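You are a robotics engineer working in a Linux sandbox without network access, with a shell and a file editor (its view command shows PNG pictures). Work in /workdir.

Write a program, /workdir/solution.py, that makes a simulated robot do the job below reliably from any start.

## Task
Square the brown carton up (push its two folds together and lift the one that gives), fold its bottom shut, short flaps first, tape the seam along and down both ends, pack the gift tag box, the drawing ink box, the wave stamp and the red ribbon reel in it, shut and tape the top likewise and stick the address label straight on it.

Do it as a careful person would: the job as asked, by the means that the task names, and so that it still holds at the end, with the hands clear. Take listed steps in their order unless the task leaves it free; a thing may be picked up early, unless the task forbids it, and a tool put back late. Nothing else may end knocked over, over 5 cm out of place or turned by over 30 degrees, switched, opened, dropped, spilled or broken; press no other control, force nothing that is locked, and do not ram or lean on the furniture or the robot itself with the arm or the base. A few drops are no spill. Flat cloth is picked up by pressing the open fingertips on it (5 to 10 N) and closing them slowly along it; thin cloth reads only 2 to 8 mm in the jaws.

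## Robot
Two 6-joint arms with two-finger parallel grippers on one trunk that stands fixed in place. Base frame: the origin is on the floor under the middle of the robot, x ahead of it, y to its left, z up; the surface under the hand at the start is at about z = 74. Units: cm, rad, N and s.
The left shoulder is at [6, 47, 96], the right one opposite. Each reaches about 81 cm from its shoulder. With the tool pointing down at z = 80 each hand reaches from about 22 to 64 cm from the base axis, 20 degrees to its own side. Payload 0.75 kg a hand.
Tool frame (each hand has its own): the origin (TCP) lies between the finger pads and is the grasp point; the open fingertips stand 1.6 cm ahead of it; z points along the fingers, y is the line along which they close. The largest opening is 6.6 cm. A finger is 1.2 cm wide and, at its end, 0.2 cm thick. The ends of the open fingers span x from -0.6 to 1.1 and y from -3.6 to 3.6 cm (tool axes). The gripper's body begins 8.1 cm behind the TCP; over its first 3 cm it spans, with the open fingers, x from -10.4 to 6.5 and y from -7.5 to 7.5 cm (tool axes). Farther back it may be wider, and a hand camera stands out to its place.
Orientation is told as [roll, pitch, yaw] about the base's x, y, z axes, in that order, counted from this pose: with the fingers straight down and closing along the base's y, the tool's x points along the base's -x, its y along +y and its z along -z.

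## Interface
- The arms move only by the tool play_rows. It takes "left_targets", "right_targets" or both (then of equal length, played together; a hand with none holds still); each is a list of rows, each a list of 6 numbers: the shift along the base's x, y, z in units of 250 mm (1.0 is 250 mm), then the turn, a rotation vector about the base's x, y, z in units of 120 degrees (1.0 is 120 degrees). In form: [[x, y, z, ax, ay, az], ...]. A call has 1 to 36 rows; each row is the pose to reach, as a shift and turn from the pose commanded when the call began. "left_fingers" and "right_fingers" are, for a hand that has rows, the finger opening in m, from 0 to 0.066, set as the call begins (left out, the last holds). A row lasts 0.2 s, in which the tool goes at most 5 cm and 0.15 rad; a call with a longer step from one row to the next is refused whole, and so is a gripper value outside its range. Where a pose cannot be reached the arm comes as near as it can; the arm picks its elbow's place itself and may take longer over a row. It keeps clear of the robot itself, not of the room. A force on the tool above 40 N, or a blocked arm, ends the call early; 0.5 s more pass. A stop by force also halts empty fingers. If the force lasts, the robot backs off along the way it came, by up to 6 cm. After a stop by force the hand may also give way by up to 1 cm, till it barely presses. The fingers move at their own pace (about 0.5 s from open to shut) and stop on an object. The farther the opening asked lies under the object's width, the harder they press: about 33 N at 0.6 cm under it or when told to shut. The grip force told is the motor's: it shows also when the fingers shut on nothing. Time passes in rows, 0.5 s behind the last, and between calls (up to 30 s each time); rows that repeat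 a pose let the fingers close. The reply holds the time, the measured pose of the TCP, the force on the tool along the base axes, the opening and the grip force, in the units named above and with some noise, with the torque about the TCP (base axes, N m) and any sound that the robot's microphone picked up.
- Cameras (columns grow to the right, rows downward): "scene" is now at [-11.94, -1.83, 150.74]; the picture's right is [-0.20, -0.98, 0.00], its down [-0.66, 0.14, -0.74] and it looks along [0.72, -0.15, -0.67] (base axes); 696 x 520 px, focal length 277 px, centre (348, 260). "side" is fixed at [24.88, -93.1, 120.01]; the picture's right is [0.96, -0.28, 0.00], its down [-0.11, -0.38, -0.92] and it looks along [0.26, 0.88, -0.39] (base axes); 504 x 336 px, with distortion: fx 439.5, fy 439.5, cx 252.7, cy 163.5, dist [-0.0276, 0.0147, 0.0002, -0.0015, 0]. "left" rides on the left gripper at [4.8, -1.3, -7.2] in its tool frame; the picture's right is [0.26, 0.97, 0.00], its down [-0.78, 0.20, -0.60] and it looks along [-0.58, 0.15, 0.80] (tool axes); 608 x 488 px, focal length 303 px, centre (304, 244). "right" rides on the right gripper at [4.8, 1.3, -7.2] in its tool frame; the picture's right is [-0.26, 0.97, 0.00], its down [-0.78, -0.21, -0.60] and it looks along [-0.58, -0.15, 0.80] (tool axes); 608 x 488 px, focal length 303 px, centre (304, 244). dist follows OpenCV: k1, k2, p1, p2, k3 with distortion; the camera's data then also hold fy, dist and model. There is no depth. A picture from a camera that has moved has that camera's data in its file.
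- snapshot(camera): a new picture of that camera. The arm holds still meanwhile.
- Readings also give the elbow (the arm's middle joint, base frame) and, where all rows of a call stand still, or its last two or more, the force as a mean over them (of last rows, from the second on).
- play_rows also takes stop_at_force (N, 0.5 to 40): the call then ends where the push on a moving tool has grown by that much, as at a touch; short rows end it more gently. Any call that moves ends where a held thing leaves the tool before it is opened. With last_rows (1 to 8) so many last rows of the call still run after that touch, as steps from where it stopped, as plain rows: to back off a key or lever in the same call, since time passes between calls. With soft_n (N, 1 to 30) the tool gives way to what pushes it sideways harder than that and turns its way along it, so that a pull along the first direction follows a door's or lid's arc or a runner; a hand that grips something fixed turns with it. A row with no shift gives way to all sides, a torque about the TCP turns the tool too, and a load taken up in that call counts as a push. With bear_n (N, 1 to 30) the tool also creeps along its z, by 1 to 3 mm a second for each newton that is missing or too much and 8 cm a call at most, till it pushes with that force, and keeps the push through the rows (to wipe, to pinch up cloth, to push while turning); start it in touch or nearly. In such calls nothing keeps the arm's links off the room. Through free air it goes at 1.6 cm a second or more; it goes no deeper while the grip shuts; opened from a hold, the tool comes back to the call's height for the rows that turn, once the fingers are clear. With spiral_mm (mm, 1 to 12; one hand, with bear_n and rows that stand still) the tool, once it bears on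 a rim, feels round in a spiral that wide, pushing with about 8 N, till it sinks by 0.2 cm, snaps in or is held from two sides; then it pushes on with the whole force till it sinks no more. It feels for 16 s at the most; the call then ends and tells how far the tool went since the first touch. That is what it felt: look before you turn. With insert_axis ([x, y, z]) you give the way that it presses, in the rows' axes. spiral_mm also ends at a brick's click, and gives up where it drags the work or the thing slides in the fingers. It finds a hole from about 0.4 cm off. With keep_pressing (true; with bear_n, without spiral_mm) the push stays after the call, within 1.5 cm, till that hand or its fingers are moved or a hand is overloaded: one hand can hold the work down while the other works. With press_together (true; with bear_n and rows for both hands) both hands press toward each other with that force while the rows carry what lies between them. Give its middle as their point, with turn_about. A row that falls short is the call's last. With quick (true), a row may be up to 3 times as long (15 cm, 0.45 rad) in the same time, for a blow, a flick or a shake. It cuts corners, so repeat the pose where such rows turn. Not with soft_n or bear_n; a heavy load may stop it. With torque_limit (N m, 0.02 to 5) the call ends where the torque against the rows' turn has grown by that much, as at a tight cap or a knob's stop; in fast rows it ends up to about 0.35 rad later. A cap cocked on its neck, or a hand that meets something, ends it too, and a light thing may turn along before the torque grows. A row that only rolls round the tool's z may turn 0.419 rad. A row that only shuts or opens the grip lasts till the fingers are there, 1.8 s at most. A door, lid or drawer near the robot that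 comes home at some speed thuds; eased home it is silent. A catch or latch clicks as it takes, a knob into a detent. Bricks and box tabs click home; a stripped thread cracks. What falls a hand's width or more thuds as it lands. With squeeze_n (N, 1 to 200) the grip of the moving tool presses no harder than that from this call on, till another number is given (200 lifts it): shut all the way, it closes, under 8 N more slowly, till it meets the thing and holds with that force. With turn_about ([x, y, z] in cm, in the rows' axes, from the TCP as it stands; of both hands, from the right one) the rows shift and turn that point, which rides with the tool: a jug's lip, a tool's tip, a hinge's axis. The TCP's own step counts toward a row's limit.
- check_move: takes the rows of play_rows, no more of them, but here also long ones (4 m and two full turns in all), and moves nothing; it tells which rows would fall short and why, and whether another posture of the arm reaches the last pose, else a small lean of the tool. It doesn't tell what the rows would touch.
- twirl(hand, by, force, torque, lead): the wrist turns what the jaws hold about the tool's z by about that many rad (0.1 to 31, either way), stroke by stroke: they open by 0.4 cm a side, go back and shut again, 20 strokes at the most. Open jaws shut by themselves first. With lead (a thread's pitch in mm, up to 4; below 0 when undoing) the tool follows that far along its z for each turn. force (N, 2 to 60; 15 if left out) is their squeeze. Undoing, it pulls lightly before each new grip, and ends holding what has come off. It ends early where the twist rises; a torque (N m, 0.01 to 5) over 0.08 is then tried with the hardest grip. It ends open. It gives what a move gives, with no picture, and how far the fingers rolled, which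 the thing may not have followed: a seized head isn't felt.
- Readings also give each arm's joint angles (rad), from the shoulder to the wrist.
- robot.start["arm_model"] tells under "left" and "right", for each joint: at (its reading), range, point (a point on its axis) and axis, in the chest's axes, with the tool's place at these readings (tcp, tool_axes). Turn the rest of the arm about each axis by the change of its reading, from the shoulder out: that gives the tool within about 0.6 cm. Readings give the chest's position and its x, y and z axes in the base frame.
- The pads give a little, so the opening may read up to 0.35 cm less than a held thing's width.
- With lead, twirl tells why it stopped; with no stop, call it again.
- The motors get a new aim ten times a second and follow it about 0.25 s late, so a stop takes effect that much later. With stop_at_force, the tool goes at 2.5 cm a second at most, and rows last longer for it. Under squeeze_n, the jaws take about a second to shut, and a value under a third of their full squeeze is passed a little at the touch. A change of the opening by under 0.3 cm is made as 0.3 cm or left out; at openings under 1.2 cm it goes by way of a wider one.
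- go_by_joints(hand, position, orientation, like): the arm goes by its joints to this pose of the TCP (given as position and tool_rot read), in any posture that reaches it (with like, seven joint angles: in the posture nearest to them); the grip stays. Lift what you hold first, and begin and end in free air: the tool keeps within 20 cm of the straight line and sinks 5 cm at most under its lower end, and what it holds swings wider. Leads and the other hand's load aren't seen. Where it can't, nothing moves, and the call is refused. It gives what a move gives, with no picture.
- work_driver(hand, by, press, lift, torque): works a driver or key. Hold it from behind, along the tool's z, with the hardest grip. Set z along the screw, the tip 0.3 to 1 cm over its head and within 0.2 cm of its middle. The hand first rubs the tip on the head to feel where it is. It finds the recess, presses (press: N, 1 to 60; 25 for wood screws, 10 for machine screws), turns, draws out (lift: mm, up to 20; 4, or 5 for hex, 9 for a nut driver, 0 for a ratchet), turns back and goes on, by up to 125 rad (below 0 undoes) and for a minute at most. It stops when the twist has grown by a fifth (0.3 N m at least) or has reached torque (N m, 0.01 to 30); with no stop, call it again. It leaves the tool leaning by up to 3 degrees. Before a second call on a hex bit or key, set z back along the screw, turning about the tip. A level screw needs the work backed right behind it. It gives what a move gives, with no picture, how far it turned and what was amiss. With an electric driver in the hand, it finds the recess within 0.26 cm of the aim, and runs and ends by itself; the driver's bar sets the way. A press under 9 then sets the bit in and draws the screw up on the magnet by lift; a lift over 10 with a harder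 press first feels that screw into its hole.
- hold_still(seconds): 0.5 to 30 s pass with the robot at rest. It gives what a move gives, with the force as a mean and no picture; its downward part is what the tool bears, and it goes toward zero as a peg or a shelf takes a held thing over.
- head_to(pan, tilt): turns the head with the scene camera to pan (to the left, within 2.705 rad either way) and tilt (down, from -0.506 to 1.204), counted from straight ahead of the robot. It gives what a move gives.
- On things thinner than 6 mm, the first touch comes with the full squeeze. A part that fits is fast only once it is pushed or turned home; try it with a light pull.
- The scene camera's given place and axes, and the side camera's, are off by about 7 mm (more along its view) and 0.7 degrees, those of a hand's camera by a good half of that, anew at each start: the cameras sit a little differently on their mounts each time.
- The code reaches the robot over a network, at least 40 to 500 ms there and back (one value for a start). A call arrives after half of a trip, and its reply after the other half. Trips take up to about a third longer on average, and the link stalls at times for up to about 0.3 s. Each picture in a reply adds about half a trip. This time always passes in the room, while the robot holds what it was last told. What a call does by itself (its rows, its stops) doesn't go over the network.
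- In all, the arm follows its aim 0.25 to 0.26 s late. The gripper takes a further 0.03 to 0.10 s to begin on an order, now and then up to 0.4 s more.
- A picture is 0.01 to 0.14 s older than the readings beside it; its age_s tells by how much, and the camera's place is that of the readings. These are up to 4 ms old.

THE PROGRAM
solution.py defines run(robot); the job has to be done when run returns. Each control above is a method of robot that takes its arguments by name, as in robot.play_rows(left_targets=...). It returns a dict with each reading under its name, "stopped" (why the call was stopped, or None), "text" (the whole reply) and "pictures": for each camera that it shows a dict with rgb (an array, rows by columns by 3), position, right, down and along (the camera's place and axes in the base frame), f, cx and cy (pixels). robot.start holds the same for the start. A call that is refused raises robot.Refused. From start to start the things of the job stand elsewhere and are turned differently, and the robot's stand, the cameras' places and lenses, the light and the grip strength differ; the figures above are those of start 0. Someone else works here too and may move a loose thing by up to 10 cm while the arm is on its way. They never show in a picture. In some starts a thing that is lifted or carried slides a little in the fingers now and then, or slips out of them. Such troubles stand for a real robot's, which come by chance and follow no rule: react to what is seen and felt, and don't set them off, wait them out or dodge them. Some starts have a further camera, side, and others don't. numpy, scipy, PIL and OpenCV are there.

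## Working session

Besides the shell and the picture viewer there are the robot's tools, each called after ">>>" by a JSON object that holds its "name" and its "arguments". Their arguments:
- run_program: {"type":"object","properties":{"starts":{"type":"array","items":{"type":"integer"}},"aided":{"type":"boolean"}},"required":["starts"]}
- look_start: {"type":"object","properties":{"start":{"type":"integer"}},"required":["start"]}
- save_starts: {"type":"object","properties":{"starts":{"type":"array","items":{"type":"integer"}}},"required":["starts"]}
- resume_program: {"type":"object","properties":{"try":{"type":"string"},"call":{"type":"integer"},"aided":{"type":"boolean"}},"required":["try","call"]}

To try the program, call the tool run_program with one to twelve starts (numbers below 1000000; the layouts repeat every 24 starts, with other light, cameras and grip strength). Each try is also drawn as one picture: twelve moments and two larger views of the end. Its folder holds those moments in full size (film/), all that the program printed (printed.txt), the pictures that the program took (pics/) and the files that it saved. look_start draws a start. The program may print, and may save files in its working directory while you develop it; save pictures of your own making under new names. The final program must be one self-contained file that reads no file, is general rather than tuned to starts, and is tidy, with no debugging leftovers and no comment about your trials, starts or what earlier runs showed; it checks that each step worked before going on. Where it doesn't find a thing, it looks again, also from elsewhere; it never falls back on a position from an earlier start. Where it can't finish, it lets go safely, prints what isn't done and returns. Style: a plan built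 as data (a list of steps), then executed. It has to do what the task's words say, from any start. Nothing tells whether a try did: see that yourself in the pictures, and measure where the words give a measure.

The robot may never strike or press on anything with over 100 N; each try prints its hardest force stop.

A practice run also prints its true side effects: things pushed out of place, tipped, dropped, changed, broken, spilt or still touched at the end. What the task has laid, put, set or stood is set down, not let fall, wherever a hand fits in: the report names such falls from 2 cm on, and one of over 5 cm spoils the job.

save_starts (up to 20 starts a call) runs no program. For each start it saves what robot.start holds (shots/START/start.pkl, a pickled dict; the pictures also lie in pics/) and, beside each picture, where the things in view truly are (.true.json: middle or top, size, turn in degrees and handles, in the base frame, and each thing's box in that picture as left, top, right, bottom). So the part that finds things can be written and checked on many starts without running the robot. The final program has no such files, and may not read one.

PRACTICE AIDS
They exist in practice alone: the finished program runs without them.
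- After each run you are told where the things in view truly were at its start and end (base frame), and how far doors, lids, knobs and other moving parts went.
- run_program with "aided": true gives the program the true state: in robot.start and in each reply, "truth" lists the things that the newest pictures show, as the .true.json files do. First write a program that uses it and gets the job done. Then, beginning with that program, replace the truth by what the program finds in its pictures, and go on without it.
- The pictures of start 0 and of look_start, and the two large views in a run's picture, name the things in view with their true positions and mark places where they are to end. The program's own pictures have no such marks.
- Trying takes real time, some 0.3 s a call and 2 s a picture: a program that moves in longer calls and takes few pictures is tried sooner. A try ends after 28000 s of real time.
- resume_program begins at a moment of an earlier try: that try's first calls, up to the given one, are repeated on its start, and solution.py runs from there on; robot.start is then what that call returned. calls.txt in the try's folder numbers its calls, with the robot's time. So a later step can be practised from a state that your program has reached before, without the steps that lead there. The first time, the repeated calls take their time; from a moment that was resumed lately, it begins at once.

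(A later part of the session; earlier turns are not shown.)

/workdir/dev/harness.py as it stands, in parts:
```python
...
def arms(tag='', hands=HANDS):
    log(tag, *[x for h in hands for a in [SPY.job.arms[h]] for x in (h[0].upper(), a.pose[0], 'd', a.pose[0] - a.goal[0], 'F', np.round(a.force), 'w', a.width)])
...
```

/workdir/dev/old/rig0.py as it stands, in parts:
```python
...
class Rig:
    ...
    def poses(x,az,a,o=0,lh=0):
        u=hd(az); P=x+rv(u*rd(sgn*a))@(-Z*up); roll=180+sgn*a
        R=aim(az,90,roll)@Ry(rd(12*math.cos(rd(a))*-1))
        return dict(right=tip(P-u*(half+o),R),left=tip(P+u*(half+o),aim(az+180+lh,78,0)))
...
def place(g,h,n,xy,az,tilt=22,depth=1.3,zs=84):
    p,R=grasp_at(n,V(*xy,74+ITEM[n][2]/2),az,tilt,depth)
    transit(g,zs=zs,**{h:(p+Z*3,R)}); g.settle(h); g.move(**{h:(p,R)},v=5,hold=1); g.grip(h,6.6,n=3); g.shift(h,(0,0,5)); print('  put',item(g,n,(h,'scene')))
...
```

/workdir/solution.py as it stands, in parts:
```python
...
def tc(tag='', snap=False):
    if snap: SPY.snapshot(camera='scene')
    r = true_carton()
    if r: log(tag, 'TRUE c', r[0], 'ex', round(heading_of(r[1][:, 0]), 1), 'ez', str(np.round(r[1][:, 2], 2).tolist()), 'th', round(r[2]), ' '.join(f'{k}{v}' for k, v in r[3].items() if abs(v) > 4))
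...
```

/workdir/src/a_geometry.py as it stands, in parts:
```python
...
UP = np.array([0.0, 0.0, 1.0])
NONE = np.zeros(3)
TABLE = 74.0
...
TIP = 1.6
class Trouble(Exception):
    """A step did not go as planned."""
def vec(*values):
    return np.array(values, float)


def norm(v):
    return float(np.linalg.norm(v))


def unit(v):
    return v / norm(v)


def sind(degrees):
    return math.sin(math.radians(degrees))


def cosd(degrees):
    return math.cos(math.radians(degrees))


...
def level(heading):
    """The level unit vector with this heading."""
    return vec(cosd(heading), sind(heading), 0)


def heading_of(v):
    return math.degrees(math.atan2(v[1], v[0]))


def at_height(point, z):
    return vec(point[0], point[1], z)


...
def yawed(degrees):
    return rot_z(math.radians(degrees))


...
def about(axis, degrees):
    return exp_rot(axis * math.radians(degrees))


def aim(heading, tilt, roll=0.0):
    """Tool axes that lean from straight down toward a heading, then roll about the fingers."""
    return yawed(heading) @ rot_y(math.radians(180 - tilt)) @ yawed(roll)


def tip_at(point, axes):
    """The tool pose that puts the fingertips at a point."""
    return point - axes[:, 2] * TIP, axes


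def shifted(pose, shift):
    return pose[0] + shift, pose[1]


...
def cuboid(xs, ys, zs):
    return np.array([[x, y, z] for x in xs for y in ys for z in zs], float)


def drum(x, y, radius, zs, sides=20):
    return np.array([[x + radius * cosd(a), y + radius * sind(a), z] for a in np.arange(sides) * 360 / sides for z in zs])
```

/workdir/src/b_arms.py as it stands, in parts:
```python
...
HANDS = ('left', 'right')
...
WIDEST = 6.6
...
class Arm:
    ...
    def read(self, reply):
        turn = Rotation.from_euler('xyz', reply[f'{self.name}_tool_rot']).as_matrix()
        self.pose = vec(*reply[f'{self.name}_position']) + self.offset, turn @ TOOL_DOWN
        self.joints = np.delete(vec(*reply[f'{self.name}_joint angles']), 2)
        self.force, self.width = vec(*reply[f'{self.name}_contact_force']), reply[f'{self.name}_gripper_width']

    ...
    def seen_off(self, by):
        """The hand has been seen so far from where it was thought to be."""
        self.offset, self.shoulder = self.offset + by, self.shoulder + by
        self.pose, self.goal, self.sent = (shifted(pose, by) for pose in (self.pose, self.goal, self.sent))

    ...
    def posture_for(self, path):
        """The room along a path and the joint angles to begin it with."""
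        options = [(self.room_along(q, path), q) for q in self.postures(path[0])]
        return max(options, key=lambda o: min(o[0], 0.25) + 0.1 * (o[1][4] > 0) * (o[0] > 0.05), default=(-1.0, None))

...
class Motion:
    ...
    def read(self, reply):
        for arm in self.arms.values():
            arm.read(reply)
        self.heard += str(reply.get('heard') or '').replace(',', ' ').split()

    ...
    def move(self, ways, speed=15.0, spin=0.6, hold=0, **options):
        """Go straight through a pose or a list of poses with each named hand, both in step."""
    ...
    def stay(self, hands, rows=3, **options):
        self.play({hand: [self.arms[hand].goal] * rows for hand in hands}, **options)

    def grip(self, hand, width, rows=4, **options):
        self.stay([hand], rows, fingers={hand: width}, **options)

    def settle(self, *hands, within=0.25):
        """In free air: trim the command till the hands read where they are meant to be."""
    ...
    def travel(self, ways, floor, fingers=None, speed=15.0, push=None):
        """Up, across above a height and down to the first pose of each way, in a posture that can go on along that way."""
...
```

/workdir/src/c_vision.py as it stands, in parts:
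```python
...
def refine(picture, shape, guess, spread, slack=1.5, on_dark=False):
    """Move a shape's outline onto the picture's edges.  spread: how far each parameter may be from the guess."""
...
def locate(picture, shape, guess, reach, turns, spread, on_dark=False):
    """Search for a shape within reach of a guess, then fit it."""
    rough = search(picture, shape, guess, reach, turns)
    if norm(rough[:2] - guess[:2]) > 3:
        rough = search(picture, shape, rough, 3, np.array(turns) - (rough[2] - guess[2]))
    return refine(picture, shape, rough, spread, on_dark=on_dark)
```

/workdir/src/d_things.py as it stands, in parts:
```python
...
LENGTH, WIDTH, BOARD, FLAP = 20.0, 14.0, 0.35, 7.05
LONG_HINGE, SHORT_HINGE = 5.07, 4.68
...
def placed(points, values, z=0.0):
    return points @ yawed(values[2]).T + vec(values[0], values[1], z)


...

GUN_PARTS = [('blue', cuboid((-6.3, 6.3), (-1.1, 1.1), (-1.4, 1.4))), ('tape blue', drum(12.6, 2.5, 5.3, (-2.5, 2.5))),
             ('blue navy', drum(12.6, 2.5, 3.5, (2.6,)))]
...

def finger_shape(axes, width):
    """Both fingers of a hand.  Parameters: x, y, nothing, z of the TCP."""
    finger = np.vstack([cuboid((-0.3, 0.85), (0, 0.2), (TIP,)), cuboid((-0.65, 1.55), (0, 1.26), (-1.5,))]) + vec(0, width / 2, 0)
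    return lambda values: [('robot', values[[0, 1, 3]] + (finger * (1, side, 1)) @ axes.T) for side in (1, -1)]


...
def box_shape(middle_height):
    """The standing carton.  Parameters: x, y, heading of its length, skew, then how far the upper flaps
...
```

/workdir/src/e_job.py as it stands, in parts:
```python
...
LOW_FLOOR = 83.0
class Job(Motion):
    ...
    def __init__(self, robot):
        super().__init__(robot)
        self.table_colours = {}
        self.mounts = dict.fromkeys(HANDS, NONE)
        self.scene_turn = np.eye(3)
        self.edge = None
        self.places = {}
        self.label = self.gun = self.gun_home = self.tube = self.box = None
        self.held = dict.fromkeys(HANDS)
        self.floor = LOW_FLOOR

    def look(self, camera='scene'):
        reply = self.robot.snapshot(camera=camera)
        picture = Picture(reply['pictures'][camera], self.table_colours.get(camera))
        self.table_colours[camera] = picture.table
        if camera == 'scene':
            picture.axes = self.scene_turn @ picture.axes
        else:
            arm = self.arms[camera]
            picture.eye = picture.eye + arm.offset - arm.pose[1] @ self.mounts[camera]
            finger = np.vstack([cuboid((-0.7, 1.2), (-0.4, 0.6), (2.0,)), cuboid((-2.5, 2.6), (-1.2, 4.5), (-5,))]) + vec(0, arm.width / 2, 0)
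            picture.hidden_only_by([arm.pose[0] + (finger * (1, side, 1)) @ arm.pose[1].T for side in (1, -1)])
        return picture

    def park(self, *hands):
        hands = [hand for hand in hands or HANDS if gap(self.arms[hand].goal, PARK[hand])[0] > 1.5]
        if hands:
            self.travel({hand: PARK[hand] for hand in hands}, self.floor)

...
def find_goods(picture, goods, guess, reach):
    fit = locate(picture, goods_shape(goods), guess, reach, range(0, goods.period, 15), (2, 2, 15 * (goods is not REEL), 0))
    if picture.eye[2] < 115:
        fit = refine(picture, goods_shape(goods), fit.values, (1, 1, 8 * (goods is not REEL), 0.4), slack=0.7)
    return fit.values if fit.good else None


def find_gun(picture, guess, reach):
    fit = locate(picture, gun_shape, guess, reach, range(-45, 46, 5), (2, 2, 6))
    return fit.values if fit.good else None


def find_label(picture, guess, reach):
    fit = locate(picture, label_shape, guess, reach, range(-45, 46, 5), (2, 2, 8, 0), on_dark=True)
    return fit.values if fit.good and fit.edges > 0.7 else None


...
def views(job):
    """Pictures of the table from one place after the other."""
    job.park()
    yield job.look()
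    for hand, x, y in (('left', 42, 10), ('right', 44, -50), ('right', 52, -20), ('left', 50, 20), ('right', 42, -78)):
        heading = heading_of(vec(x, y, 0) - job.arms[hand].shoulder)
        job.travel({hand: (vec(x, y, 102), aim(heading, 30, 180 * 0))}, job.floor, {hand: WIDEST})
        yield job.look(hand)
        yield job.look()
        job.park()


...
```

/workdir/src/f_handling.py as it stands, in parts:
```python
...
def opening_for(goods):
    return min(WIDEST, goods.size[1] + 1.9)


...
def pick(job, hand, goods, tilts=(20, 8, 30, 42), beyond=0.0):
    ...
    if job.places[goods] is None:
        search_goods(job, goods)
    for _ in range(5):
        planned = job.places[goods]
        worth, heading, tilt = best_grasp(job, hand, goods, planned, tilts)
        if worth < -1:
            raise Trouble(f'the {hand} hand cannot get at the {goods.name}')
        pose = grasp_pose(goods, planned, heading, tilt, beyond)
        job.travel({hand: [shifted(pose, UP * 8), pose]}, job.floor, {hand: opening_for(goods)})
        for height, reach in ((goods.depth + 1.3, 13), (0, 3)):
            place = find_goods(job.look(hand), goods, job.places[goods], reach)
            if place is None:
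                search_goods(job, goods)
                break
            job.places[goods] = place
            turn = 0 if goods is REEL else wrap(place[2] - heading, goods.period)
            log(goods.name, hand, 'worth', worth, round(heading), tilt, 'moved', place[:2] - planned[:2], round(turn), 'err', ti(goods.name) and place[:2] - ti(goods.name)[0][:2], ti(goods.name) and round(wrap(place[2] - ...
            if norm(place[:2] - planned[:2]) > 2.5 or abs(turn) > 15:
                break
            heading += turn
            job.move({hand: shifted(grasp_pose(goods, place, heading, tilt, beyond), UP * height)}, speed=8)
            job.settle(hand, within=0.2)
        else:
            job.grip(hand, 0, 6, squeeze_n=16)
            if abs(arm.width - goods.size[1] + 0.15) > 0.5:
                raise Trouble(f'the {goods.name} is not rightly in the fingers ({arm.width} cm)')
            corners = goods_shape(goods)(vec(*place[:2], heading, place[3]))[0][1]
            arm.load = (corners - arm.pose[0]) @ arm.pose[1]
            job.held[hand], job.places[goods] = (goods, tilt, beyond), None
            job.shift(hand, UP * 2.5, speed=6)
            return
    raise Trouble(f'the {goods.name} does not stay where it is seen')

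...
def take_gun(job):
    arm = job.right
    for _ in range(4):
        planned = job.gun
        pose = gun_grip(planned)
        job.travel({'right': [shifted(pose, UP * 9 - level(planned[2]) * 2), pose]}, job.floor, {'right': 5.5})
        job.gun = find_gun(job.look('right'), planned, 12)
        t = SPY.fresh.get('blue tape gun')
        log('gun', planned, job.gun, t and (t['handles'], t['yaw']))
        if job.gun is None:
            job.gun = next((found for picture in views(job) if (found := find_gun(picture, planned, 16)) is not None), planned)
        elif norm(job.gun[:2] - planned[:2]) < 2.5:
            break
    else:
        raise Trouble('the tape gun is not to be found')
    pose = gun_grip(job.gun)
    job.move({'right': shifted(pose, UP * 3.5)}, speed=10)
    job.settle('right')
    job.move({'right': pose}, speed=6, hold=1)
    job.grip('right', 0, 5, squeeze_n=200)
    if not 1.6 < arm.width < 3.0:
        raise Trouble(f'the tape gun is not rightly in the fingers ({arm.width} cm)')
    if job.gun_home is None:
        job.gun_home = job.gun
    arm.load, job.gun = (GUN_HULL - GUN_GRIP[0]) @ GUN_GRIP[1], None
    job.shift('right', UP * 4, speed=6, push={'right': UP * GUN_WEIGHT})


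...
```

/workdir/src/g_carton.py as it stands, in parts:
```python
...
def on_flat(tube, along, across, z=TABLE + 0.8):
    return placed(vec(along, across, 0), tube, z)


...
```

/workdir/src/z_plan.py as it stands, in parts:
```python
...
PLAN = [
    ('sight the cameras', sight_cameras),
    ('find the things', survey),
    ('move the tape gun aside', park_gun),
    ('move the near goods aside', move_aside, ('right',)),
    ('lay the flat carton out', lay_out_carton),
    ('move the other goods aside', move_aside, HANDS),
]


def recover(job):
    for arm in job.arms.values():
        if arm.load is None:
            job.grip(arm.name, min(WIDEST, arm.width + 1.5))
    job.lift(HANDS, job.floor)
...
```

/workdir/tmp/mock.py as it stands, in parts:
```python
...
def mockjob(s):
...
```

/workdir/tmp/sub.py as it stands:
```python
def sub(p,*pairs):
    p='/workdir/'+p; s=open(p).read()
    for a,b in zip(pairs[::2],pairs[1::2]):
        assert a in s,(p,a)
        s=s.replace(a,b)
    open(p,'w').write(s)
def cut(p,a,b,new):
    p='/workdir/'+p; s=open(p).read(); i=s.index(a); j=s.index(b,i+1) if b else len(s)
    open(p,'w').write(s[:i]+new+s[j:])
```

View /workdir/tmp/m.png

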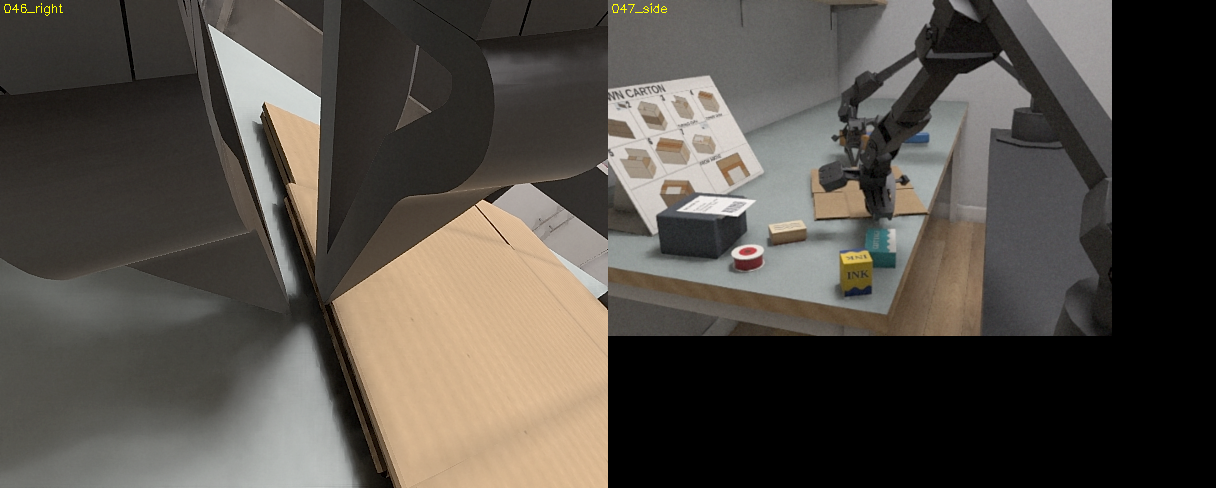

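```bash
cd /workdir; python3 - <<'EOF'
exec(open('tmp/sub.py').read())
cut('src/d_things.py','GUN_PARTS =','def finger_shape','''GUN_PARTS = [('blue', cuboid((-6.55, 6.55), (-1.05, 1.05), (-1.4, 1.4))), ('tape blue', drum(12.45, 2.7, 5.3, (-2.5, 2.5))),
             ('blue navy', drum(12.45, 2.7, 3.6, (2.5,)))]
GUN_MIDDLE = TABLE + 2.9


def gun_shape(values):
    """The tape gun on its side.  Parameters: x, y, heading and height of the handle."""
    return [(names, placed(part, values, values[3])) for names, part in GUN_PARTS]


''')
cut('src/e_job.py','def find_gun(','def find_label','''def find_gun(picture, guess, reach):
    fit = locate(picture, gun_shape, np.append(guess, GUN_MIDDLE), reach, range(-45, 46, 5), (2, 2, 6, 0))
    if picture.eye[2] < 115:
        fit = refine(picture, gun_shape, fit.values, (1, 1, 4, 0.5), slack=0.8)
    return fit.values[:3] if fit.good else None


''')
sub('src/e_job.py',"aim(heading, 30, 180 * 0)","aim(heading, 10)","self.floor = LOW_FLOOR","self.floor = LOW_FLOOR\n        self.scene_eye = None",
"            picture.axes = self.scene_turn @ picture.axes\n","            picture.axes, self.scene_eye = self.scene_turn @ picture.axes, picture.eye\n")
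sub('src/f_handling.py',"job.travel({hand: [shifted(pose, UP * 8), pose]}, job.floor, {hand: opening_for(goods)})",
"job.travel({hand: [shifted(pose, UP * 9 - level(heading) * (6 - tilt / 10)), pose]}, job.floor, {hand: opening_for(goods)})",
"job.places[goods] = place\n            turn","job.places[goods] = np.append(place[:3], TABLE)\n            turn",
"place = find_goods(job.look(hand), goods, job.places[goods], reach)","place = find_goods(job.look(hand), goods, job.places[goods], reach)\n            if place is None: log('lost', goods.name, height)",
"round(turn), 'err'","round(turn), 'z', place[3] - 74, 'err'",
"if norm(place[:2] - planned[:2]) > 2.5 or abs(turn) > 15:","if norm(place[:2] - planned[:2]) > 4 or abs(turn) > 20:",
"            heading += turn\n","            heading, place[3] = heading + turn, TABLE + np.clip(place[3] - TABLE, -0.4, 0.6)\n",
"            if abs(arm.width","            log('   width', arm.width)\n            if abs(arm.width",
"shifted(pose, UP * 9 - level(planned[2]) * 2)","shifted(pose, UP * 8)",
"norm(job.gun[:2] - planned[:2]) < 2.5","norm(job.gun[:2] - planned[:2]) < 3.5",
)
EOF
cat >> src/g_carton.py <<'EOF'


def touch_table(job, poses):
    """Lower each hand from above its pose till it stands on the table, and correct its height by that."""
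    depth = dict.fromkeys(poses, -0.5)
    job.move({hand: shifted(pose, UP * 0.5) for hand, pose in poses.items()}, speed=3, hold=1)
    sinking = list(poses)
    while sinking:
        before = {hand: job.arms[hand].pose[0][2] for hand in sinking}
        for hand in sinking:
            depth[hand] += 0.45
        job.move({hand: shifted(poses[hand], -UP * depth[hand]) for hand in sinking}, speed=2.5, hold=1)
        sinking = [hand for hand in sinking if before[hand] - job.arms[hand].pose[0][2] > 0.15 or depth[hand] < 0]
        if max(depth.values()) > 2.5:
            raise Trouble('the table is not felt')
    log('touch', *[(h, round(depth[h], 1), round(poses[h][0][2] - job.arms[h].pose[0][2], 2)) for h in poses])
    for hand, pose in poses.items():
        arm = job.arms[hand]
        ray = arm.pose[0] - job.scene_eye
        arm.seen_off(ray / ray[2] * (pose[0][2] - arm.pose[0][2] - 0.1))
    job.move(poses, speed=3, push=dict.fromkeys(poses, -UP * 2))


def fold_point(tube, angle):
    """The outside of the right fold when the side walls stand at this angle."""
    across = -LENGTH / 2 - WIDTH * cosd(angle) - np.interp(angle, (0, 90, 150), (0.3, 0.2, 0))
    return on_flat(tube, 0, across, TABLE + BOARD + WIDTH * sind(angle) + np.interp(angle, (2, 40, 90), (-0.1, 0.2, 0.35)))


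def fold_pose(tube, angle, width, clear=0.0):
    """The right hand with its front fingertip at that fold; the rear finger stands below it."""
    leftward = level(tube[2] + 90)
    tilt = np.interp(angle, (40, 80, 110, 150), (32, 40, 40, 22))
    front = leftward * cosd(tilt) + UP * sind(tilt)
    outward = UP * sind(min(angle, 110)) - leftward * cosd(min(angle, 110))
    return tip_at(fold_point(tube, angle) - front * (width / 2 + 0.1) + outward * clear, aim(tube[2] + 90, tilt, -90))


def find_tube(job, angles):
    picture = job.look()
    fits = [locate(picture, tube_shape, np.append(job.tube[:3], angle), 7, (-6, 0, 6), (2, 2, 5, 10)) for angle in angles]
    fit = max(fits, key=lambda fit: fit.edges * fit.fill)
    log('tube', fit.values, fit.edges, fit.fill, fit.shown); tc()
    if not fit.good:
        raise Trouble('the carton is not to be seen')
    job.tube = fit.values
    job.floor = max(LOW_FLOOR, TABLE + WIDTH * sind(min(job.tube[3], 90)) + 4)


def open_carton(job):
    """Push the two folds together and lift the right one till the side walls stand."""
    tube = job.tube
    leftward, left_fold = level(tube[2] + 90), on_flat(tube, 0, LENGTH / 2, TABLE)
    stop = tip_at(left_fold + leftward * 0.4 + UP * 0.1, aim(tube[2] - 90, 31, -90))
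    first = fold_pose(tube, 2, 1.3)
    first = shifted(first, UP * (TABLE + TIP * cosd(32) + 0.85 * sind(32) - first[0][2]))
    outside = {'left': shifted(stop, leftward * 1.7), 'right': shifted(first, -leftward * 1.7)}
    job.travel({'left': [shifted(outside['left'], UP * 2), stop],
                'right': [shifted(outside['right'], UP * 2)] + [fold_pose(tube, angle, 2.4) for angle in (10, 60, 110, 150)]},
               LOW_FLOOR, {'left': 0, 'right': 1.3})
    job.settle(*HANDS, within=0.4)
    touch_table(job, outside)
    job.move({'left': stop, 'right': first}, speed=2, hold=1, push={'left': -leftward * 3 - UP * 2, 'right': leftward * 3 - UP})
    job.stay(HANDS, 6, push={'left': -leftward * 17 - UP * 2, 'right': leftward * 17})
    arms('squeezed'); tc(snap=True)
    job.floor = TABLE + WIDTH + 4
    for angle, force, speed in ((7, 17, 2), (14, 13, 2.5), (25, 11, 3), (40, 9, 4), (55, 7, 4), (75, 6, 4)):
        width = 1.3 if angle < 50 else 2.4
        push = unit(left_fold - fold_point(tube, angle)) * force
        job.move({'left': stop, 'right': fold_pose(tube, angle, width)}, speed=speed, hold=1,
                 push={'left': -at_height(push, 0) - UP * 2, 'right': push}, fingers={'right': width})
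        arms(f'{angle}'); tc(snap=angle in (14, 40, 75)) if angle in (14, 40, 75) else 0
    job.move({'left': [shifted(stop, leftward + UP * 0.5), shifted(stop, leftward * 12 + UP * 12)]}, speed=10, push={'left': NONE})


def bend_over(job, angle, farthest):
    """With the right hand on its fold, bend the carton past square and let it spring back."""
    tube = job.tube
    leftward = level(tube[2] + 90)
    for stage in np.linspace(angle, farthest, 6)[1:]:
        push = leftward * np.interp(stage, (100, 125), (2.5, 0)) - UP * np.interp(stage, (100, 135), (6, 2))
        job.move({'right': fold_pose(tube, stage, 2.4)}, speed=5, push={'right': push})
    job.stay(['right'], 4)
    arms('over', ['right']); tc(snap=True)
    job.move({'right': [fold_pose(tube, stage, 2.4, clear) for stage, clear in ((130, 0.5), (115, 1), (100, 1.8), (85, 3), (80, 6))]},
             speed=7, push={'right': NONE})


def square_carton(job):
    farthest = 146.0
    job.park()
    find_tube(job, (2, 25, 55, 85))
    for _ in range(7):
        angle = job.tube[3]
        if 87.5 < angle < 97:
            return
        if angle < 45:
            open_carton(job)
            angle = 75
        else:
            way = [fold_pose(job.tube, angle, 2.4, clear) for clear in (3, 0)] + [fold_pose(job.tube, farthest, 2.4)]
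            job.travel({'right': way}, job.floor, {'right': 2.4})
            job.settle('right')
            job.move({'right': way[1]}, speed=3, push={'right': -UP * 5})
        bend_over(job, angle, farthest)
        job.park()
        find_tube(job, (2, 25, 55, 85))
        if job.tube[3] > 70:
            farthest = min(165, farthest + (90.5 - job.tube[3]) / 0.75)
    raise Trouble('the carton does not stay square')


# ---------------------------------------------------------------- turning the carton

ON_FLAPS, ON_BOTTOM, HALF_HEIGHT = TABLE + 12.1, TABLE + 5.25, 5.25


@dataclass
class Box:
    """The standing carton; folds as in box_shape."""
    middle: np.ndarray
    heading: float
    skew: float = 0.0
    folds: np.ndarray = field(default_factory=lambda: np.zeros(4))

    @property
    def along(self):
        return level(self.heading)

    @property
    def across(self):
        return level(self.heading + 90)

    @property
    def top(self):
        return self.middle + UP * HALF_HEIGHT


def find_box(job, park=HANDS):
    box = job.box
    if park:
        job.park(*park)
    guess = vec(*box.middle[:2], box.heading, box.skew, *box.folds)
    fit = locate(job.look(), box_shape(box.middle[2]), guess, 12, range(-30, 31, 6), (2, 2, 6, 2, 6, 6, 6, 6))
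    log('box', fit.values, fit.edges, fit.fill, fit.shown); tc()
    if not fit.good:
        raise Trouble('the carton is not to be seen')
    job.box = Box(at_height(fit.values, box.middle[2]), fit.values[2], fit.values[3], fit.values[4:])
    job.floor = box.middle[2] + LONG_HINGE + FLAP * max(map(cosd, job.box.folds)) + 2.5
    return job.box


def work_spot(job, y):
    return vec(max(43.5, job.edge + 10.5), y, 0)


def stand_up(job):
    """Take the carton by its end walls and turn it a quarter, so that its bottom flaps point up."""
    tube = job.tube
    heading = tube[2] + 90
    leftward = level(heading)
    middle = on_flat(tube, 0, -WIDTH / 2 * cosd(tube[3]), TABLE + BOARD + WIDTH / 2)

    def hands(at, turn, clear=0.0):
        touch = at + about(leftward, turn) @ UP * 1.8
        return {'right': tip_at(touch - leftward * (10.6 + clear), aim(heading, 90, 90 + turn)),
                'left': tip_at(touch + leftward * (10.6 + clear), aim(heading + 180, 78))}

    high, end = at_height(middle, ON_FLAPS + 4.4), at_height(work_spot(job, -12), ON_FLAPS - 0.2)
    carry = [hands(high, turn) for turn in range(0, 91, 15)] + [hands(end + UP * 2.7, 90)]
    job.travel(each_hand([hands(middle + UP * 4, 0, 5), hands(middle, 0)] + carry), job.floor, {'left': 0, 'right': WIDEST})
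    job.move(hands(middle, 0, 3), speed=8)
    job.settle(*HANDS)
    job.move(hands(middle, 0, 0.3), speed=4)
    job.move(hands(middle, 0), hold=4, push={'right': leftward * 4.5, 'left': -leftward * 4.5})
    arms('squeezed'); tc(snap=True)
    job.move(each_hand(carry), speed=7)
    job.move(hands(end, 90), speed=4, hold=1)
    job.move(hands(end, 90, 1), hold=2, push=dict.fromkeys(HANDS, NONE))
    job.move(hands(end, 90, 5), speed=7)
    job.box, job.tube, job.floor = Box(at_height(end, ON_FLAPS), heading - 180), None, ON_FLAPS + 15
    find_box(job)


def each_hand(pairs):
    return {hand: [pair[hand] for pair in pairs] for hand in pairs[0]}


def swing(job, spot, heading, flap):
    """Pinch a standing flap and slide the carton to a spot and a heading."""
    box = job.box
    outward = (box.across, -box.across, box.along, -box.along)[flap]
    hinge = outward * (WIDTH / 2 + BOARD / 2 if flap < 2 else LENGTH / 2 + BOARD / 2) + UP * (LONG_HINGE if flap < 2 else SHORT_HINGE)
    fold = box.folds[flap]
    rise = UP * cosd(fold) - outward * sind(fold)
    shift, turn = at_height(spot - box.middle, 0), heading - box.heading
    ways = [[(box.middle + shift * share + yawed(turn * share) @ (hinge + rise * (FLAP - 1.5)),
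              yawed(turn * share) @ aim(heading_of(outward), fold, roll)) for share in np.linspace(0, 1, 7)] for roll in (90, -90)]
    way = max(ways, key=lambda way: job.right.posture_for(way)[0])
    job.travel({'right': [shifted(way[0], rise * 4.5)] + way}, job.floor, {'right': 4.5})
    job.settle('right')
    job.move({'right': way[0]}, speed=8)
    job.grip('right', 0, 4, squeeze_n=200)
    log('pinch', job.right.width)
    if not 0.05 < job.right.width < 0.8:
        raise Trouble('the flap is not in the fingers')
    job.move({'right': way[1:]}, speed=8, spin=0.5, hold=1)
    job.settle('right', within=0.5)
    job.grip('right', 3, 2)
    job.shift('right', yawed(turn) @ rise * 5)
    job.box = Box(box.middle + shift, heading, box.skew, box.folds)


def bring_box(job, y, heading, flap):
    for _ in range(4):
        box = find_box(job)
        if norm((box.middle - work_spot(job, y))[:2]) < 1.8 and abs(box.heading - heading) < 5:
            return
        swing(job, work_spot(job, y), heading, flap)
    raise Trouble('the carton does not come into place')


# ---------------------------------------------------------------- folding

def fold_pair(job, leftward, half, hinge, first, force, left_turn):
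    """Fold two opposite flaps in at once, so that the carton stays where it is."""
    inward = {'right': leftward, 'left': -leftward}
    axes = {'right': aim(heading_of(leftward), 52), 'left': aim(heading_of(-leftward) + left_turn, 52)}

    def hands(angle, clear=0.4):
        return {hand: tip_at(job.box.middle + UP * (hinge + 5.3 * cosd(angle) + clear * sind(angle))
                             + inward[hand] * (5.3 * sind(angle) - clear * cosd(angle) - half), axes[hand]) for hand in HANDS}

    job.travel(each_hand([hands(first, 3), hands(45), hands(92)]), job.floor, {'right': WIDEST, 'left': 0 if left_turn else WIDEST})
    job.settle(*HANDS)
    job.move(hands(first), speed=6)
    for angle in [*np.arange(75, first, -15)[::-1], 92]:
        job.move(hands(angle), speed=4, hold=1, push={hand: (inward[hand] * cosd(angle) - UP * sind(angle)) * force for hand in HANDS})
        for _ in range(3 * (angle < 90)):
            if max((arm.goal[0] - arm.pose[0]) @ inward[hand] for hand, arm in job.arms.items()) < 0.5:
                break
            for arm in job.arms.values():
                arm.trim = arm.trim + 0.9 * np.clip(arm.goal[0] - arm.pose[0], -1.5, 1.5)
            job.stay(HANDS, 2)
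        for arm in job.arms.values():
            arm.trim = arm.trim * np.interp(angle, (30, 45, 60, 75), (1, 0.75, 0.5, 0))
    job.stay(HANDS, 12)
    arms('folded'); tc(snap=True)
    job.move(each_hand([hands(70, 1.5), hands(45, 2)]), speed=8, push=dict.fromkeys(HANDS, NONE))


def crease(job, end):
    """Straddle an end wall and pinch its half-folded flap far down, so that it springs back to level."""
    box = job.box
    inward = -box.along * end
    hinge = box.middle - inward * (LENGTH + BOARD) / 2 + UP * SHORT_HINGE + box.across * 1.2

    def pose(width, height):
        return tip_at(hinge + inward * (width / 2 - 0.2 - max(0, width - 4.5)) + UP * height, aim(box.heading + 90, 8))

    job.travel({'right': [pose(5.5, 6), pose(5.5, -3.5)]}, job.floor, {'right': 5.5})
    job.settle('right')
    job.move({'right': pose(5.5, -3.5)}, speed=6)
    for width, rows in ((3.8, 2), (2.3, 10), (5.5, 1)):
        job.move({'right': pose(width, -3.5)}, fingers={'right': width}, hold=rows, squeeze_n=14)
        if width < 3: arms('crease', ['right']); tc(snap=True)
    job.move({'right': pose(5.5, 7)}, speed=10)


def fold_short_flaps(job):
    box = job.box
    fold_pair(job, -box.along, (LENGTH + BOARD) / 2, SHORT_HINGE, min(0, *box.folds[2:]), 2, 0)
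    box.folds[2:] = 52
    find_box(job)
    for end in (1, -1):
        crease(job, end)
    job.box.folds[2:] = 90
    find_box(job)


def fold_long_flaps(job):
    box = job.box
    fold_pair(job, box.across, (WIDTH + BOARD) / 2, LONG_HINGE, min(0, *box.folds[:2]), 5, 25)
    box.folds[:2] = 50
    find_box(job)
EOF
python3 - <<'EOF'
exec(open('/workdir/tmp/sub.py').read())
sub('src/z_plan.py',"""move_aside, HANDS),
""","""move_aside, HANDS),
    ('square the carton up', square_carton),
    ('stand it on its top flaps', stand_up),
    ('turn its ends to the hands', bring_box, -12, -70, 1),
    ('fold the short bottom flaps', fold_short_flaps),
    ('turn its sides to the hands', bring_box, -9, -29, 1),
    ('fold the long bottom flaps', fold_long_flaps),
""")
EOF
cat > tmp/t.py <<'EOF'
exec(open('/workdir/tmp/mock.py').read())
log=tc=arms=lambda *a,**k: None
def touch_table(job,p): job.move(p)
def find_tube(job,a): job.tube[3]=next(A)
def find_box(job,park=HANDS): job.park(); return job.box
for edge,hd in ((28,18),(35,18),(36.7,12),(28,24)):
    job,m=mockjob(0); job.edge=edge; job.tube=vec(max(42.5,edge+8.5)+1,-17.5,hd,2); A=iter((2,80,90)); m.width=lambda h,w:max(w,.3)
    try:
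        for p in PLAN[6:]: p[1](job,*p[2:]); O=p[0]
        print('ok',m.t,m.gbj)
    except Trouble as e: print(edge,hd,p[0],e)
EOF
python3 tmp/t.py
```

```text
ok 200.10000000000008 4
35 18 fold the short bottom flaps the right arm cannot follow its path at [44. -3. 99.]
36.7 12 fold the short bottom flaps the right hand cannot reach [45. -4. 98.]
ok 207.30000000000007 6
```

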